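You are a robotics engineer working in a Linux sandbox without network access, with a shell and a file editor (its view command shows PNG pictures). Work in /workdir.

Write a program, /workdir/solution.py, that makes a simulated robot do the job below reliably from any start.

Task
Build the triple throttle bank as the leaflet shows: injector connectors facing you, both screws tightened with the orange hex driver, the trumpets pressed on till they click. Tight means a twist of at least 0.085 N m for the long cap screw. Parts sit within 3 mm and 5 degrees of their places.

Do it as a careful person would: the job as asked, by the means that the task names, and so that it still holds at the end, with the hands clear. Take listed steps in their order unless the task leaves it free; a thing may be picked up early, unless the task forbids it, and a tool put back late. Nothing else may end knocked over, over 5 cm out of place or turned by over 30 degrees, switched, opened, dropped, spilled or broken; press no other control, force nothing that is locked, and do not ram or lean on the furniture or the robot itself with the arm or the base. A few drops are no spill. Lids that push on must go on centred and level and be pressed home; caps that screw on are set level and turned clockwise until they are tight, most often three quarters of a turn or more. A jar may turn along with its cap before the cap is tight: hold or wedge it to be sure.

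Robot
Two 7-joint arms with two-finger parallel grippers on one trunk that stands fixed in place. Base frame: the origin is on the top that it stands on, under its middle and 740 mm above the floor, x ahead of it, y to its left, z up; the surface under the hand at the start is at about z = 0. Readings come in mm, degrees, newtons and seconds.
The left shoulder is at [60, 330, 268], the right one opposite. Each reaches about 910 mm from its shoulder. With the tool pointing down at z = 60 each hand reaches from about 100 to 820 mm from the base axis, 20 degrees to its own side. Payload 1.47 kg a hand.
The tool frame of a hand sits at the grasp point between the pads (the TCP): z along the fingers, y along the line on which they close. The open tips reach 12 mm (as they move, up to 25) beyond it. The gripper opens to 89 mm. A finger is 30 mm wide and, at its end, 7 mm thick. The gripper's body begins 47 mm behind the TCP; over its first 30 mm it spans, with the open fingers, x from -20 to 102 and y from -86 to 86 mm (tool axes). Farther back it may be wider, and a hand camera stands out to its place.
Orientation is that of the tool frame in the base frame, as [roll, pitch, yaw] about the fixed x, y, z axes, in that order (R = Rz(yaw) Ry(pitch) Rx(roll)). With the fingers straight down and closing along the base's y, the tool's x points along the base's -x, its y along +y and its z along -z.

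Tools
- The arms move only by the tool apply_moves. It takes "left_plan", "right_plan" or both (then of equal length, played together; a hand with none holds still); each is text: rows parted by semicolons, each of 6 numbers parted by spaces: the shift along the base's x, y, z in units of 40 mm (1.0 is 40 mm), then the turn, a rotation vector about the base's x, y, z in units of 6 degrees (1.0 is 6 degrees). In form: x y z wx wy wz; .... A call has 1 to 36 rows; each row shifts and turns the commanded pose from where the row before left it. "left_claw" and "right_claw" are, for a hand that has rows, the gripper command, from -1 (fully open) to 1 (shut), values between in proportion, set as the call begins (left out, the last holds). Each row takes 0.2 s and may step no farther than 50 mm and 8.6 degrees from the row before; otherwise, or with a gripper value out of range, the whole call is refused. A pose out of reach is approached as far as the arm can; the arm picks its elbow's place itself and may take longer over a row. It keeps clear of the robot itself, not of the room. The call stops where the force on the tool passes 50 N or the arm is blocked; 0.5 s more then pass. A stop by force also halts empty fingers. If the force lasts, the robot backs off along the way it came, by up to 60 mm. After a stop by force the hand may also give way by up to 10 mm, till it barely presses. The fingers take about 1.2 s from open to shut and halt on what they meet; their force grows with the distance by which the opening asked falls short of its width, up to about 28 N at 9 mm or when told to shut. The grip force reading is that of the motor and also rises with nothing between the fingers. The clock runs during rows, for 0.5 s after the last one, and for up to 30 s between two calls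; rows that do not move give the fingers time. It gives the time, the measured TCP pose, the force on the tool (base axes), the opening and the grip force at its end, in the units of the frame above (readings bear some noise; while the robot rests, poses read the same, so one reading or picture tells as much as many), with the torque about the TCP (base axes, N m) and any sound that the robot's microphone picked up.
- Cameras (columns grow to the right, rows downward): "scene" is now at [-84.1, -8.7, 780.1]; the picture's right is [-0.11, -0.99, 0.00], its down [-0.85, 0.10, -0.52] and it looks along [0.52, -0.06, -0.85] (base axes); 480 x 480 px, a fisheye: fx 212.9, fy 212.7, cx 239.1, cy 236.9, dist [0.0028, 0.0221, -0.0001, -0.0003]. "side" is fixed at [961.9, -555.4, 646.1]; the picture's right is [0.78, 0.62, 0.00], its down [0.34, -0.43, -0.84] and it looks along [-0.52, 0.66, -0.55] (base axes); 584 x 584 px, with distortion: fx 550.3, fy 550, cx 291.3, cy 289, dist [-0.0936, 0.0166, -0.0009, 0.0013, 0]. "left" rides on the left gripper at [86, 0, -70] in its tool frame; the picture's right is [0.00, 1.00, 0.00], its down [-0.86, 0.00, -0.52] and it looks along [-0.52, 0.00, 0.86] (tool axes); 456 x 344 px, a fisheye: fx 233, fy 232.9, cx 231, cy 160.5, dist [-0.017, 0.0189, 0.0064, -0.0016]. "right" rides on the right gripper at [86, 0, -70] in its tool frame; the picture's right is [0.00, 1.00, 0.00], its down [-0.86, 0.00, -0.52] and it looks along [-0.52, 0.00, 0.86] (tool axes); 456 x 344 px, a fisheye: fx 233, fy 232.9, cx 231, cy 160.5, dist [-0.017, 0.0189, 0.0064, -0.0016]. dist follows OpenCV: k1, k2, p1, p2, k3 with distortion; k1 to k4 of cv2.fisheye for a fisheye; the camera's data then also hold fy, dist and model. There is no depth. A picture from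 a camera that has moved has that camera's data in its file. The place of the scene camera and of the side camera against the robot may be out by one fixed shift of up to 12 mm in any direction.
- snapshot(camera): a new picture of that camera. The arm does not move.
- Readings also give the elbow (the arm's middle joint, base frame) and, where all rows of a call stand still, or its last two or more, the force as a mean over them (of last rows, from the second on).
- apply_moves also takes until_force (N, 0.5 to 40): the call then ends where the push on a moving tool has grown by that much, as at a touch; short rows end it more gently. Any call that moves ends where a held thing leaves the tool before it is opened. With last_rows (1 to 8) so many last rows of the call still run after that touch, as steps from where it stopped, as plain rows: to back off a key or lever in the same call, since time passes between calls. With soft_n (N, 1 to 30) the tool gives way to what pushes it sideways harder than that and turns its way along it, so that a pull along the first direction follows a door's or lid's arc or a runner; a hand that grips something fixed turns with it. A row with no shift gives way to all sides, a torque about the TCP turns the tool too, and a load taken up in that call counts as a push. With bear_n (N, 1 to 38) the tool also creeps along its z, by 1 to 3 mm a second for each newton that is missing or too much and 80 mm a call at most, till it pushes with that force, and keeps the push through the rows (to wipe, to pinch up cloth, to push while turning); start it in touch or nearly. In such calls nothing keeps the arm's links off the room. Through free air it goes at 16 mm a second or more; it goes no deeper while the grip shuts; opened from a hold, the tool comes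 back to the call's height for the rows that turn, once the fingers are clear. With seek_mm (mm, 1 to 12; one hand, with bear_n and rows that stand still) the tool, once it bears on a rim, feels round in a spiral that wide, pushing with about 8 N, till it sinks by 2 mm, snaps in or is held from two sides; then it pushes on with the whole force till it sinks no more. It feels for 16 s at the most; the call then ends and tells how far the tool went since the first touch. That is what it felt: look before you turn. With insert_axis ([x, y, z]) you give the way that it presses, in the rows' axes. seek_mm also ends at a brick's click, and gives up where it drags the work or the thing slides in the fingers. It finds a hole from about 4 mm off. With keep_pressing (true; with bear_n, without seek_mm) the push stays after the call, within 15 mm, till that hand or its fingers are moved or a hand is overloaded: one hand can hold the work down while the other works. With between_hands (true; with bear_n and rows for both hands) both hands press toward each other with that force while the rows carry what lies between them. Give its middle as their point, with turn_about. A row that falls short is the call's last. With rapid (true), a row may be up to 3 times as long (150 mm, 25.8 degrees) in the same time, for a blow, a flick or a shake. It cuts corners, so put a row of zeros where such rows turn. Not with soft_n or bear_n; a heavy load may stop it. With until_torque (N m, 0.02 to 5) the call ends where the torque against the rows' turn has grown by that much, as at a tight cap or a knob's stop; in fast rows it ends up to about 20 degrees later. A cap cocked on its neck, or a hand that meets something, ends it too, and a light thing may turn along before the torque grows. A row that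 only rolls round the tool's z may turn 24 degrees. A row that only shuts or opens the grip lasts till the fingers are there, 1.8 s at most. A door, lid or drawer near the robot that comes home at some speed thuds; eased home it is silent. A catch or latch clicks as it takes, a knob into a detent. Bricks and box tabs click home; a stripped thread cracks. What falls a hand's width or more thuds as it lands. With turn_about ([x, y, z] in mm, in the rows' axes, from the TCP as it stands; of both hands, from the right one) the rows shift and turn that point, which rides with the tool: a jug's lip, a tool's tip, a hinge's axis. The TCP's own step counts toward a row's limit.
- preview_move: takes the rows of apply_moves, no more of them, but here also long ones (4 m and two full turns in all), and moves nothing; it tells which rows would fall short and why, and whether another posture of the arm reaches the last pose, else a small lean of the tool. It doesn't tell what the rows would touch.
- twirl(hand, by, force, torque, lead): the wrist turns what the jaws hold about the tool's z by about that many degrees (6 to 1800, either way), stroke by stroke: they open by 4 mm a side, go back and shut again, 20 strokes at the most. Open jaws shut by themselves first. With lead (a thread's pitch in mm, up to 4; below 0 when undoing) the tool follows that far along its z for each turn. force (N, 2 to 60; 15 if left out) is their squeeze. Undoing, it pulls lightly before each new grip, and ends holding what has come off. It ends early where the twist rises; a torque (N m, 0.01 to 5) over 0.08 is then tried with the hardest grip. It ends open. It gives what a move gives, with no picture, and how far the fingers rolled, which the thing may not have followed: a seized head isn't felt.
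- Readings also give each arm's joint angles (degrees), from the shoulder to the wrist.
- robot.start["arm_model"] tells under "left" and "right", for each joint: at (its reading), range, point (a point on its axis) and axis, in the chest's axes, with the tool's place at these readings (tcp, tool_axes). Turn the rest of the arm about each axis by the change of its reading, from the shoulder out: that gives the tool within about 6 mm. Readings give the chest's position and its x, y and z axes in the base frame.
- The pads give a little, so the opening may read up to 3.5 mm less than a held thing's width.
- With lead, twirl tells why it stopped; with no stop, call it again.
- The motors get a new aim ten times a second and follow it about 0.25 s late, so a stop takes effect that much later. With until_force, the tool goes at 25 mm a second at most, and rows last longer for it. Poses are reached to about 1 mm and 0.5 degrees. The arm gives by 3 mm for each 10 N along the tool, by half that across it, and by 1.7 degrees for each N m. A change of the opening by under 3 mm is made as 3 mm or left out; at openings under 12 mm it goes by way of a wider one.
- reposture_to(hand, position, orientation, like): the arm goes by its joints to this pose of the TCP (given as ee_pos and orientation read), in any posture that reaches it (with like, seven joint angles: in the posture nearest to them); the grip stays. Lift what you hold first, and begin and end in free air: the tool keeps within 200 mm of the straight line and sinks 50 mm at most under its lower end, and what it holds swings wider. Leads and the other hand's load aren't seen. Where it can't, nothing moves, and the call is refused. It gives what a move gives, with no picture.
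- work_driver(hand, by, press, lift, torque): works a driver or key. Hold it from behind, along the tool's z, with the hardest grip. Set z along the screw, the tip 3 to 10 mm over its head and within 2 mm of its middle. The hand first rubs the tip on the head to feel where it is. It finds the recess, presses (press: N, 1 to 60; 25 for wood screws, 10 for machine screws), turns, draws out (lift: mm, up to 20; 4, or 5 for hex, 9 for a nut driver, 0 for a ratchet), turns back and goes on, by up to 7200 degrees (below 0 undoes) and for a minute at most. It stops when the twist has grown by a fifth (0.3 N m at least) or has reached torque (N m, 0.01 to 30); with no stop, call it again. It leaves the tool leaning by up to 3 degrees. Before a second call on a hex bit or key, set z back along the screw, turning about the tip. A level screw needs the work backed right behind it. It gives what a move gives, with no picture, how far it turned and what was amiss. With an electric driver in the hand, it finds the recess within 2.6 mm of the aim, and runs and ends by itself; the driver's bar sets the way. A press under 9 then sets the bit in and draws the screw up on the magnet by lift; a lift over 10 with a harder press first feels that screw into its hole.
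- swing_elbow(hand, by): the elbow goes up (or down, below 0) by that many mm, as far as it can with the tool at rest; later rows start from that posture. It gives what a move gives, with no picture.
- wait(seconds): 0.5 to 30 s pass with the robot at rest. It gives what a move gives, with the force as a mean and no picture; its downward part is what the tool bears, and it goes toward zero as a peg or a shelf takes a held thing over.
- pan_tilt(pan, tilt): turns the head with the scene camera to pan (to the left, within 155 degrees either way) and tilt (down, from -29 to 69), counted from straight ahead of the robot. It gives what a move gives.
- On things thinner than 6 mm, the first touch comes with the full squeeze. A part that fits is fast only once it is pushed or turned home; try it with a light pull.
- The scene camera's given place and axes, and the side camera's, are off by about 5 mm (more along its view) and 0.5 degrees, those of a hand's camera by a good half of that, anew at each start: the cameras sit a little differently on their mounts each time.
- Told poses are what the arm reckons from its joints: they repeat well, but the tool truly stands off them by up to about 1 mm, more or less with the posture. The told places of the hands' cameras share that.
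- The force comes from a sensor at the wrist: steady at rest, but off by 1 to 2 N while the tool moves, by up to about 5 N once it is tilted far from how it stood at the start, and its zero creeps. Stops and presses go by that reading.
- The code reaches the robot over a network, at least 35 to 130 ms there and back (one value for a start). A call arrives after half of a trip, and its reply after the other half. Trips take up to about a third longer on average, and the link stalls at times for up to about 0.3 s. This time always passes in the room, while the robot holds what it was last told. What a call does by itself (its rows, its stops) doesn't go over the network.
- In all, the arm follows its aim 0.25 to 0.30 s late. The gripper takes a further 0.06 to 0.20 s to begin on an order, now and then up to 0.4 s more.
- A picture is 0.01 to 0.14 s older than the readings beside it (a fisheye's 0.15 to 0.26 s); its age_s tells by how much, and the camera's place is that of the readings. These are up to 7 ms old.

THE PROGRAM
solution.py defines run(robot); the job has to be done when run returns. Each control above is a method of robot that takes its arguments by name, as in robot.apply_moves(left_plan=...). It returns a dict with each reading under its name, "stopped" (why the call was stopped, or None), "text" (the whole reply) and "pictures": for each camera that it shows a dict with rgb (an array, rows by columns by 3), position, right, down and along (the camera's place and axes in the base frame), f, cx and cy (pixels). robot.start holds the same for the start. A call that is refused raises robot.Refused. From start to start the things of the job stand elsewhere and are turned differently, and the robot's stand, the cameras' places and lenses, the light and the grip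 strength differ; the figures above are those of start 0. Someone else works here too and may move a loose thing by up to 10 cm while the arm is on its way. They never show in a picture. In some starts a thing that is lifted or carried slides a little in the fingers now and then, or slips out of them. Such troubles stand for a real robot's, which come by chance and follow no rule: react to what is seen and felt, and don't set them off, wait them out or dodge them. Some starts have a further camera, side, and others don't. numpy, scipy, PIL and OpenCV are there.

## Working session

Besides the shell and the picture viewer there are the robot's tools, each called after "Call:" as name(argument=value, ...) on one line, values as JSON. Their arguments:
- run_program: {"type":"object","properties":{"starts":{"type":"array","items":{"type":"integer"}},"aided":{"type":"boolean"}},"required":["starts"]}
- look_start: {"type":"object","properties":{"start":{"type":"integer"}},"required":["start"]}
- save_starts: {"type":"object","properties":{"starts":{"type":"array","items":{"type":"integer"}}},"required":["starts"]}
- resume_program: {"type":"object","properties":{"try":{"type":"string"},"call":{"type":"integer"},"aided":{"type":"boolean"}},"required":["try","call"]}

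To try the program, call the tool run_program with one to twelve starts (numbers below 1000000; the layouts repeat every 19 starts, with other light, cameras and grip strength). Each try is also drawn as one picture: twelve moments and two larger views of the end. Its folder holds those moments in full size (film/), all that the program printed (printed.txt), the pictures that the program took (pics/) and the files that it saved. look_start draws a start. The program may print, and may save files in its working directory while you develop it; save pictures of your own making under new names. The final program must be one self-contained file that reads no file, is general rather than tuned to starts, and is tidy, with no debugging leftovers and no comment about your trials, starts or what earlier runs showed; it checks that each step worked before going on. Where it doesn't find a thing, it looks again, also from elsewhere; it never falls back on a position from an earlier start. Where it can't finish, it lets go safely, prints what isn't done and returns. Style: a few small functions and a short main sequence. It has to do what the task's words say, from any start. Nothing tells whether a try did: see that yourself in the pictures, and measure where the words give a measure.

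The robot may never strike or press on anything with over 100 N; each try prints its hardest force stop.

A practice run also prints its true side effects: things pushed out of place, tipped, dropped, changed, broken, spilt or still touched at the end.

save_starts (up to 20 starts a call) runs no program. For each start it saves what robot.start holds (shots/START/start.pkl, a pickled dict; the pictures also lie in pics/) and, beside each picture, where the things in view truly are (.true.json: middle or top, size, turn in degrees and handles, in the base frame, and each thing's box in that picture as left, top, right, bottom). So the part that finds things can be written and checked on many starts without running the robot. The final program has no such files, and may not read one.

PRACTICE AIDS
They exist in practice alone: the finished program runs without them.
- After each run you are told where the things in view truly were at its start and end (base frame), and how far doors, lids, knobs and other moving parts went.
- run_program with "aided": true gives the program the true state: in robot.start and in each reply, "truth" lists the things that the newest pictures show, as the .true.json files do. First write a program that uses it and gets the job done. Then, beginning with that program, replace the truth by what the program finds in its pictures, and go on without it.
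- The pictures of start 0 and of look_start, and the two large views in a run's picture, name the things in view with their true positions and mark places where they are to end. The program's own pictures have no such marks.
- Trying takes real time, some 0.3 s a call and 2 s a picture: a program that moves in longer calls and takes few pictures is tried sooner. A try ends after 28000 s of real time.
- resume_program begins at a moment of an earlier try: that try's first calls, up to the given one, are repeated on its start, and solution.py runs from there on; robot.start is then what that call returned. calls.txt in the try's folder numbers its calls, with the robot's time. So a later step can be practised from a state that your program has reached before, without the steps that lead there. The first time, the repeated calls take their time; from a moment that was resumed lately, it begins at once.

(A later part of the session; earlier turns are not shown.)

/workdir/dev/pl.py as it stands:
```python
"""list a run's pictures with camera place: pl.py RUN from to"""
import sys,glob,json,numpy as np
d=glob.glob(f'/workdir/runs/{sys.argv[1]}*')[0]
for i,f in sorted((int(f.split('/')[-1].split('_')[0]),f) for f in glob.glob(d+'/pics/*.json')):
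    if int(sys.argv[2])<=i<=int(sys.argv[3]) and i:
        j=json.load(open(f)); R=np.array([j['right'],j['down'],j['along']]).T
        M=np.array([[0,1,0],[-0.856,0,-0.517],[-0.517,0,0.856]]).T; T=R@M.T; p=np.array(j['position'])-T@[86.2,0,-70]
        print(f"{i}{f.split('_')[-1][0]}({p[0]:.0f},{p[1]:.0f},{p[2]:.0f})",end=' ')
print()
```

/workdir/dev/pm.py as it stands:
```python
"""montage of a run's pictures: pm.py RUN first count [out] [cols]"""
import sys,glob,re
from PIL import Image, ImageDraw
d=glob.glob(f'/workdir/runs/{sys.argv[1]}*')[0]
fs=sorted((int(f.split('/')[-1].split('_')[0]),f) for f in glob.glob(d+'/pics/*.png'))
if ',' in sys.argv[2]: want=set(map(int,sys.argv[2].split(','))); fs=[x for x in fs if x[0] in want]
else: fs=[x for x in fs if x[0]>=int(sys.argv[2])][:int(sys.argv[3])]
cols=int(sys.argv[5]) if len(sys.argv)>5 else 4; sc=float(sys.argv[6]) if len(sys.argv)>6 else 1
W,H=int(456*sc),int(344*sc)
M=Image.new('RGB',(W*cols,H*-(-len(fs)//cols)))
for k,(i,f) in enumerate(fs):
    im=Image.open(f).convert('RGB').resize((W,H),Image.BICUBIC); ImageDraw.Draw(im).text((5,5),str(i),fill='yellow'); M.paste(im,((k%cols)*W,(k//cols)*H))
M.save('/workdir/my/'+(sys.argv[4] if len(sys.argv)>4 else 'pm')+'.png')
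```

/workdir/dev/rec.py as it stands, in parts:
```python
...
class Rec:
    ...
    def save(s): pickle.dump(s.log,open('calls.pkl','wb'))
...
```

View /workdir/my/ends068.png

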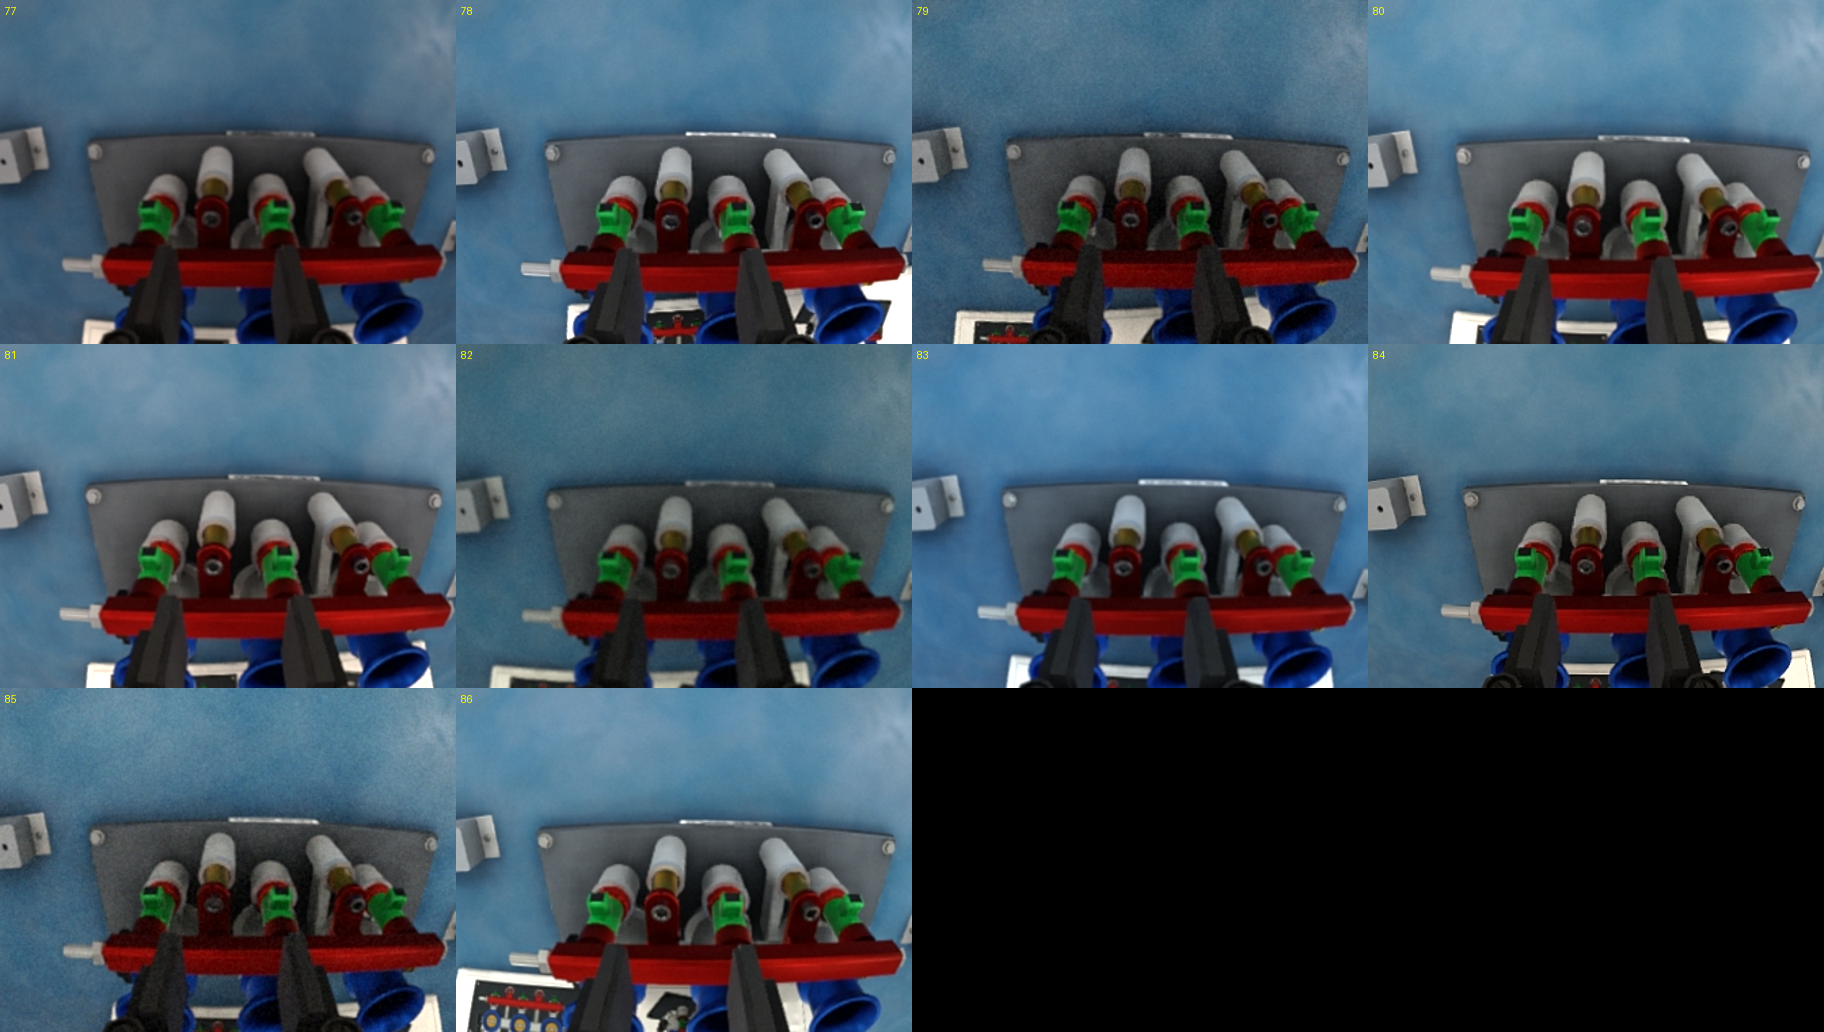

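View /workdir/my/leaf.png

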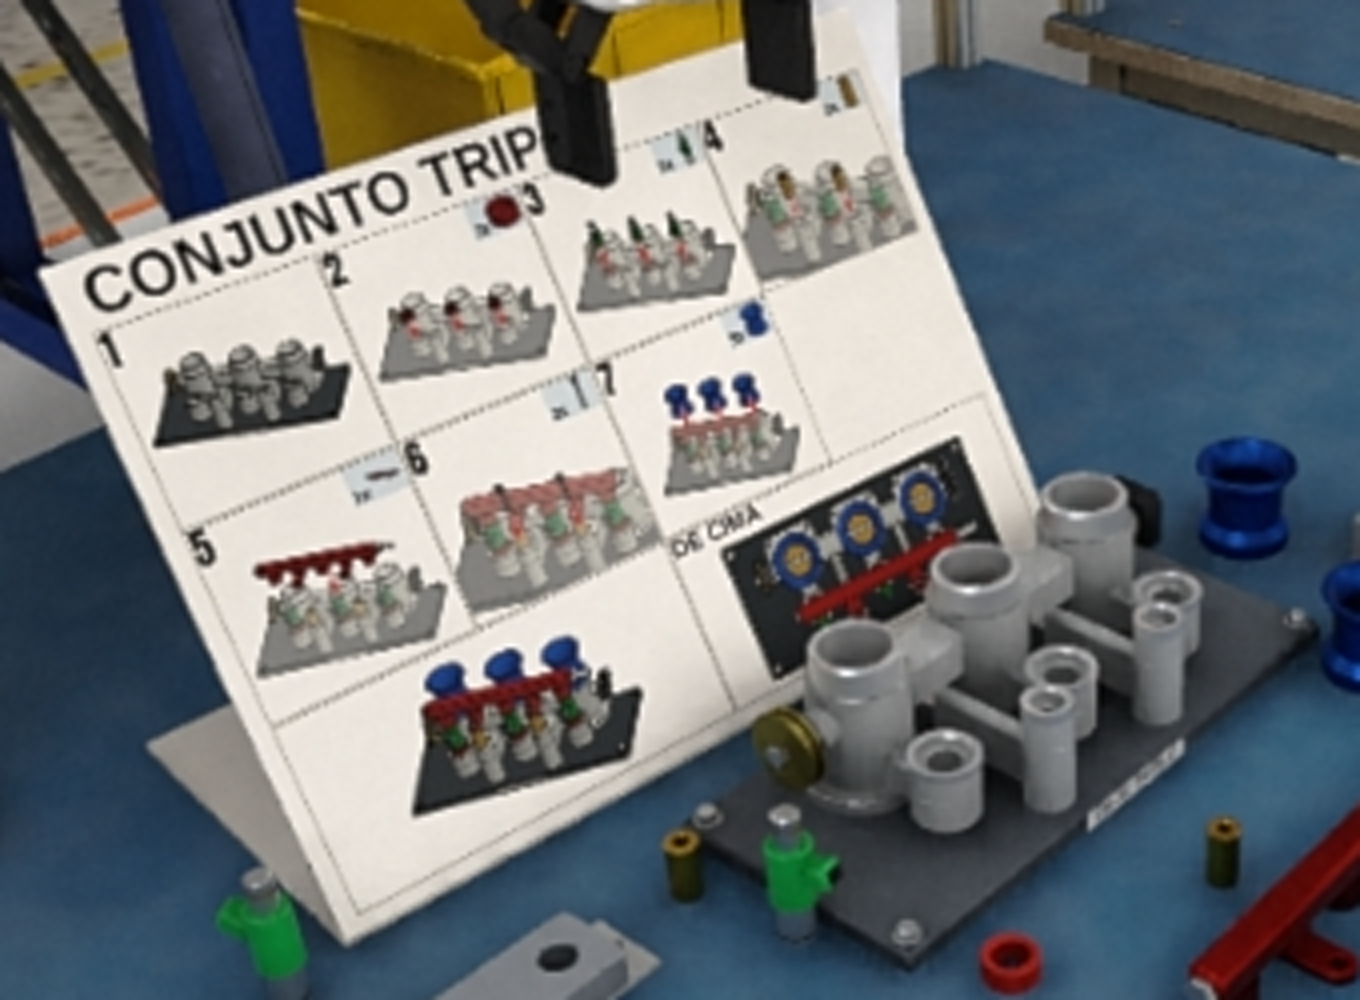

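```bash
cd /workdir; echo 79; python3 dev/pl.py 068_start79 70 260; echo 81; python3 dev/pl.py 068_start81 150 720; echo 80; python3 dev/pl.py 068_start80 520 660
```

```text
79
72r(566,-244,151) 77r(586,-241,110) 85r(587,-240,47) 93r(587,-240,29) 103r(450,-106,98) 114r(450,-105,114) 119r(450,-105,128) 135r(450,-105,117) 139r(431,-246,151) 143r(451,-241,110) 150r(451,-241,47) 154r(451,-241,28) 162r(450,-26,97) 169r(450,-25,114) 174r(450,-26,128) 189r(450,-26,117) 193r(327,-178,151) 197r(344,-169,110) 202r(345,-168,47) 207r(347,-171,28) 215r(360,-176,210) 218r(327,-184,151) 222r(345,-174,110) 230r(345,-174,46) 242r(346,-174,29) 252r(450,56,98) 258r(450,54,114) 
81
160r(450,-25,114) 164r(449,-25,128) 178r(449,-26,117) 181r(331,-210,151) 185r(350,-201,110) 190r(351,-201,47) 194r(351,-202,29) 204r(450,55,99) 211r(449,55,115) 215r(449,54,128) 231r(450,54,116) 234r(616,-270,207) 238r(635,-269,123) 246r(636,-270,102) 250r(636,-269,79) 259r(449,-106,154) 270r(449,-106,156) 273r(293,-400,208) 277r(290,-398,123) 283r(291,-398,103) 291r(290,-398,80) 301r(518,-510,160) 309r(501,-503,207) 313r(521,-511,123) 318r(521,-511,103) 325r(520,-511,80) 334r(450,-26,156) 354r(450,-25,156) 357r(599,-197,207) 361r(618,-192,123) 365r(619,-192,102) 373r(619,-192,79) 379r(449,55,155) 391r(450,54,155) 394r(333,-140,169) 398r(349,-127,110) 405r(351,-127,65) 411r(554,-140,169) 415r(566,-123,110) 422r(566,-124,65) 430r(567,-125,39) 437r(476,-65,122) 451r(476,-65,136) 454r(489,-25,210) 458r(490,-175,210) 461r(361,-26,209) 464r(333,-139,169) 468r(349,-127,110) 471r(350,-128,65) 475r(360,-175,210) 478r(341,-145,169) 483r(349,-127,110) 490r(350,-128,65) 495r(333,-139,169) 499r(349,-127,111) 507r(348,-127,65) 513r(332,-138,169) 528r(333,-129,169) 539r(322,-119,154) 552r(318,-93,153) 567r(320,-63,153) 581r(307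,-15,153) 596l(314,43,153) 611l(306,70,153) 623l(306,114,153) 627l(318,118,110) 631l(318,118,50) 639l(317,119,26) 645l(401,510,106) 653l(383,501,153) 657l(406,510,113) 664l(405,511,54) 677l(404,510,30) 684l(395,532,108) 692l(383,500,169) 696l(403,509,110) 703l(403,509,65) 713l(403,510,39) 720l(479,14,122) 
80
527l(481,-65,164) 531l(498,202,114) 534l(497,202,90) 542l(497,201,71) 548l(484,16,181) 555l(482,16,164) 558l(481,-54,175) 561l(482,6,175) 564l(552,325,293) 568l(572,326,210) 572l(570,325,190) 577l(572,326,118) 584l(477,-66,291) 610l(478,15,291) 623l(476,16,291) 636l(476,16,290) 649l(571,326,222) 660l(551,326,293) 
```

```bash
cd /workdir; python3 dev/pm.py 068_start81 394,405,464,471,490,513,539,567,596,623,627,639,653,677,692,720 0 out 4 0.9;  python3 dev/pm.py 068_start79 197,202,207,215,222,242 0 a 3 1; python3 dev/pm.py 068_start80 584,610,623,636,649,660 0 b 3 1; python3 - <<'EOF'
from PIL import Image
a,b=Image.open('/workdir/my/a.png'),Image.open('/workdir/my/b.png')
M=Image.new('RGB',(a.width,a.height+b.height)); M.paste(a,(0,0)); M.paste(b,(0,a.height)); M.point(lambda v:min(255,int(v*1.3))).save('/workdir/my/c.png')
EOF
```

```text
(no output)
```

View /workdir/my/out.png

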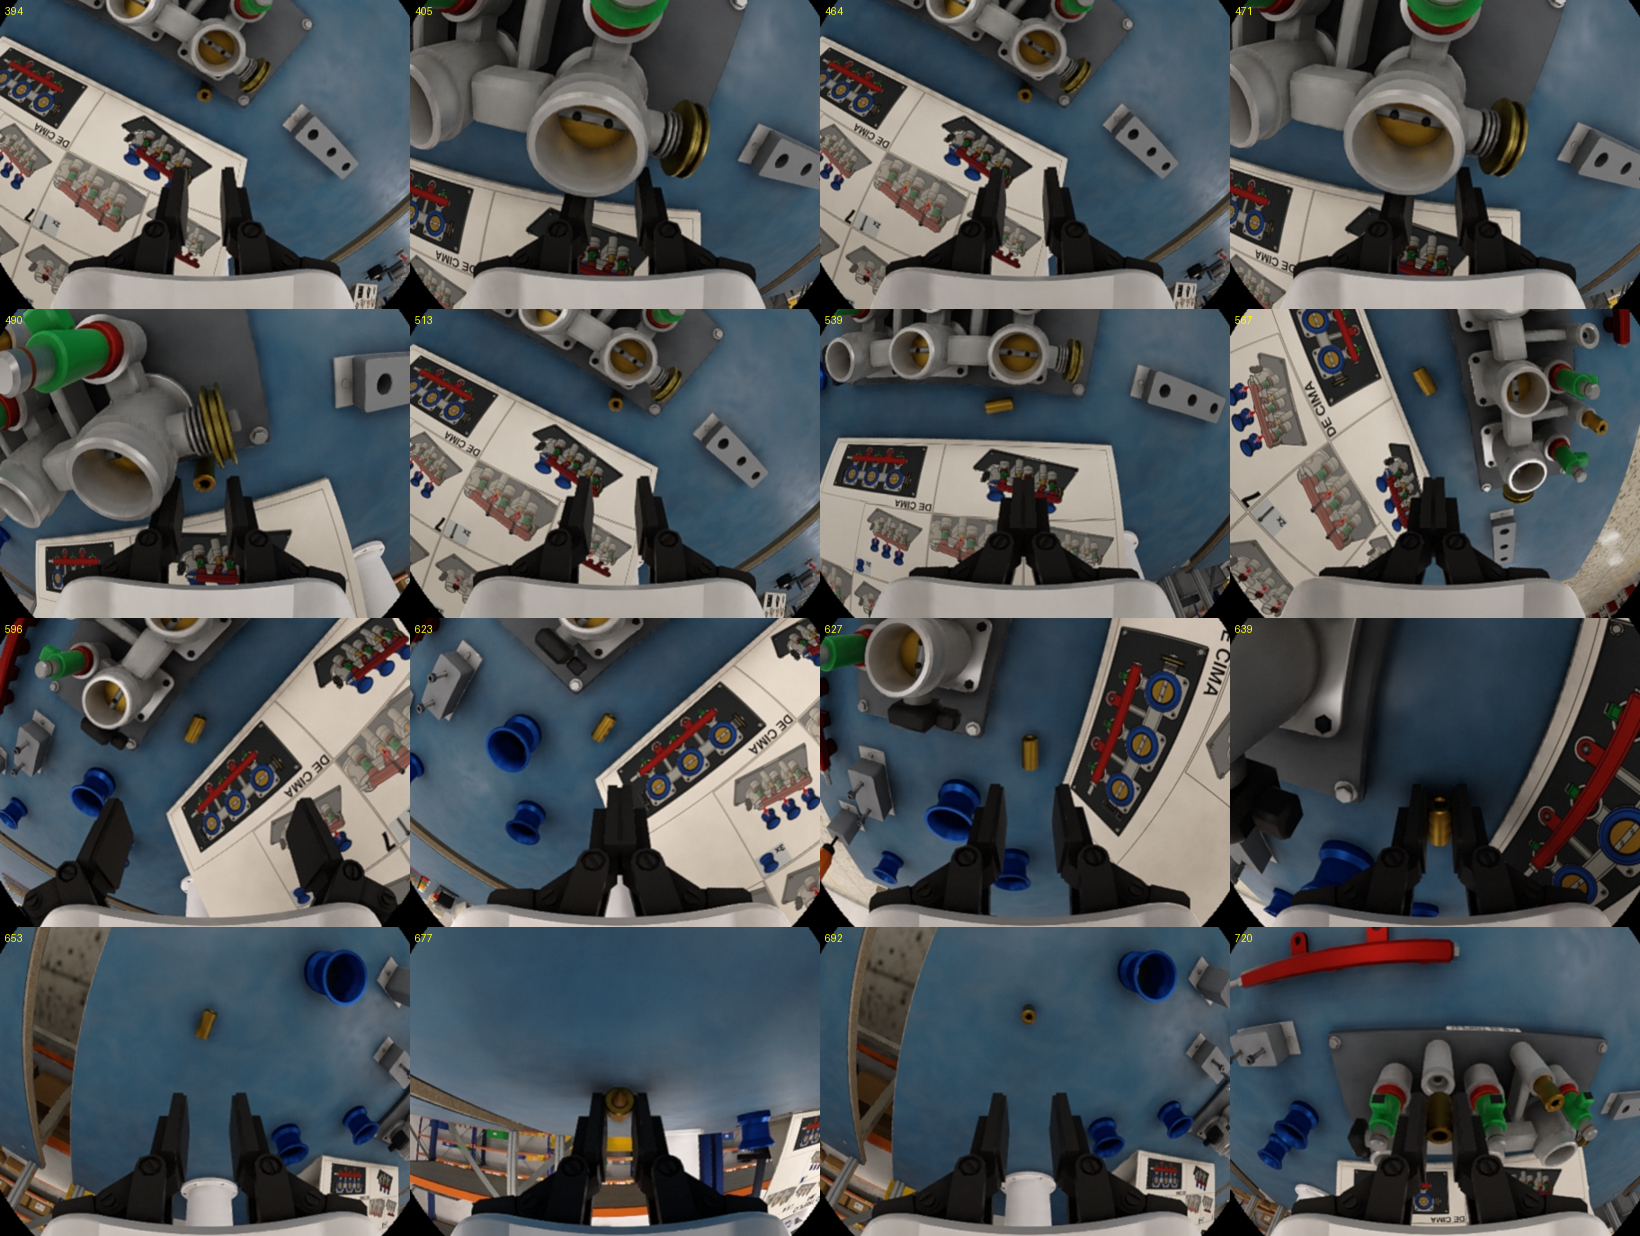

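View /workdir/my/c.png

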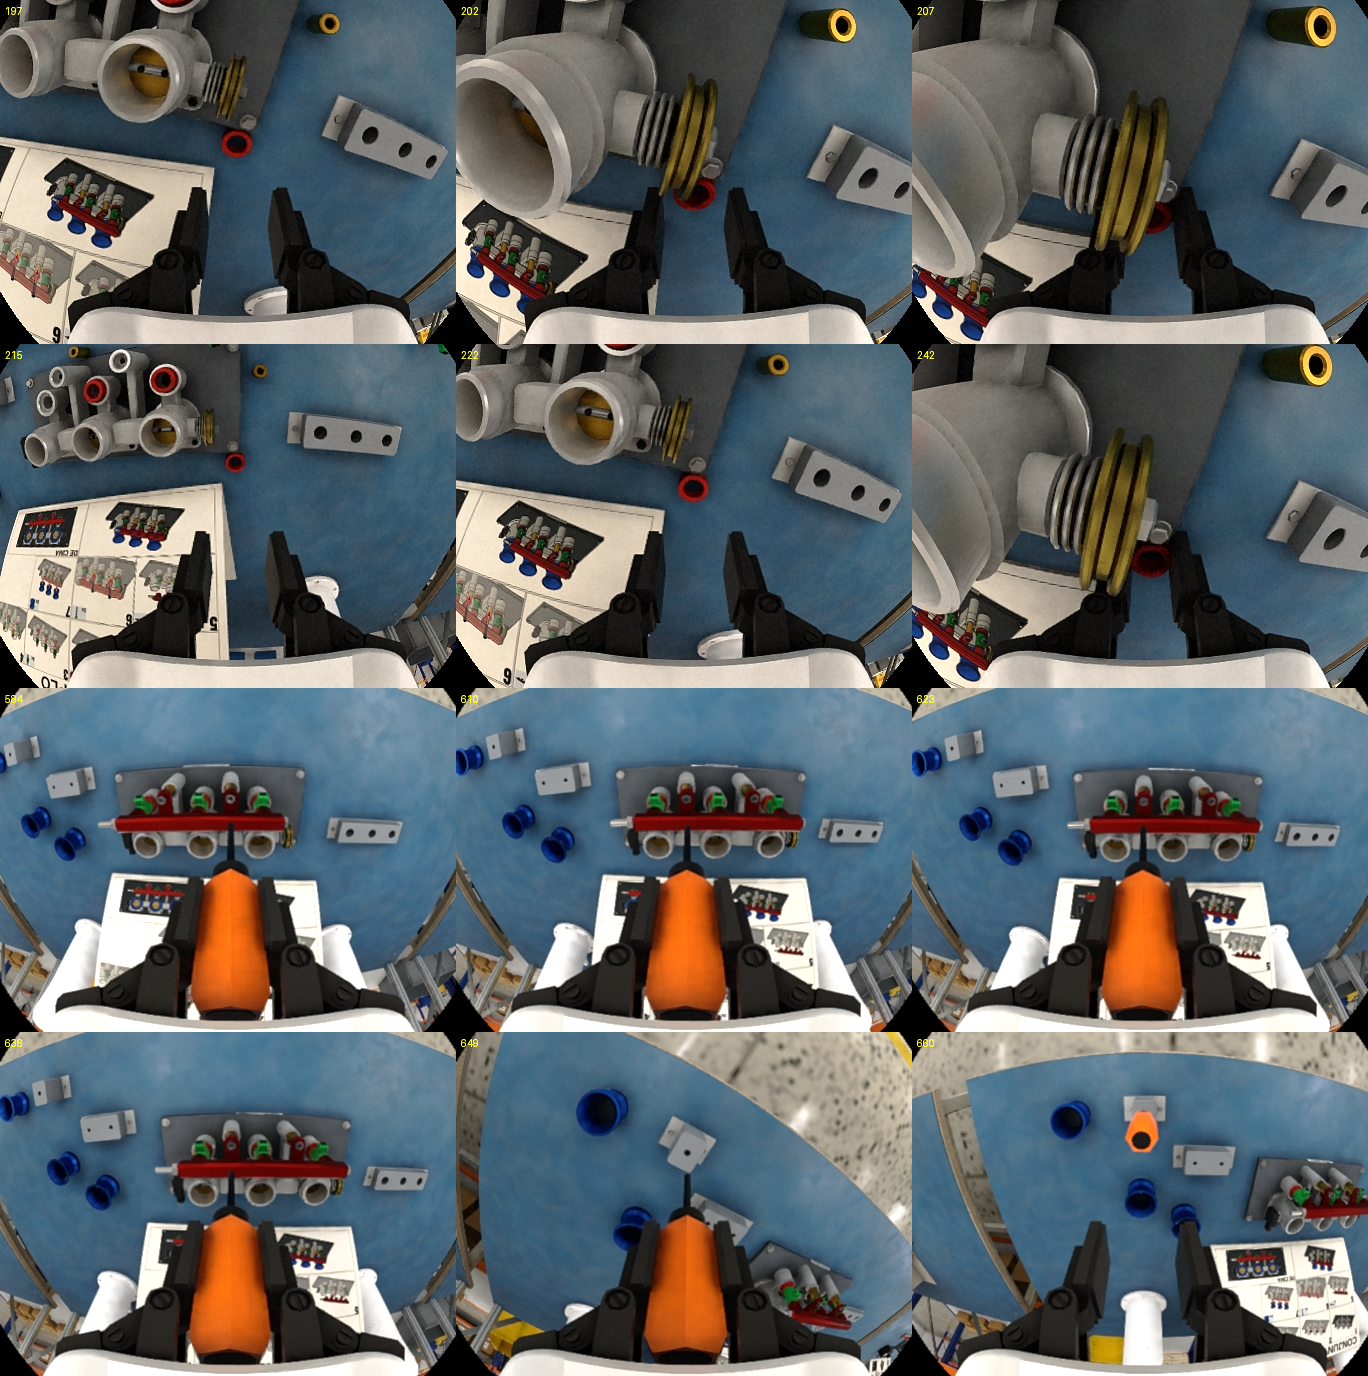

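```bash
cd /workdir; cmp solution.py runs/068_start86/solution.py && echo "identical to the tested file"; python3 -m py_compile solution.py && echo compiles; grep -nE "^(import|from) " solution.py; echo "-- file access / truth / leftovers:"; grep -nE "(^|[^_a-z])open\(|pickle|imread|imwrite|np\.(load|save)|truth|sys\.path|TODO|debug|start ?[0-9]" solution.py || echo none; echo "-- prints:"; grep -n "print(" solution.py; echo "-- unfinished tries:"; grep -l "Not done" runs/068_*/printed.txt || echo none
```

```text
identical to the tested file
compiles
5:from collections import namedtuple
6:from contextlib import contextmanager, suppress
7:from copy import copy
8:from itertools import product
10:import cv2
11:import numpy as np
12:from numpy.linalg import inv, norm
13:from scipy.spatial.distance import cdist
14:from scipy.spatial.transform import Rotation
-- file access / truth / leftovers:
none
-- prints:
1577:            print(f"Trouble: {trouble}.")
1587:            print("Not done:", ", ".join(words for words, *_ in STEPS[done:]))
-- unfinished tries:
none
```

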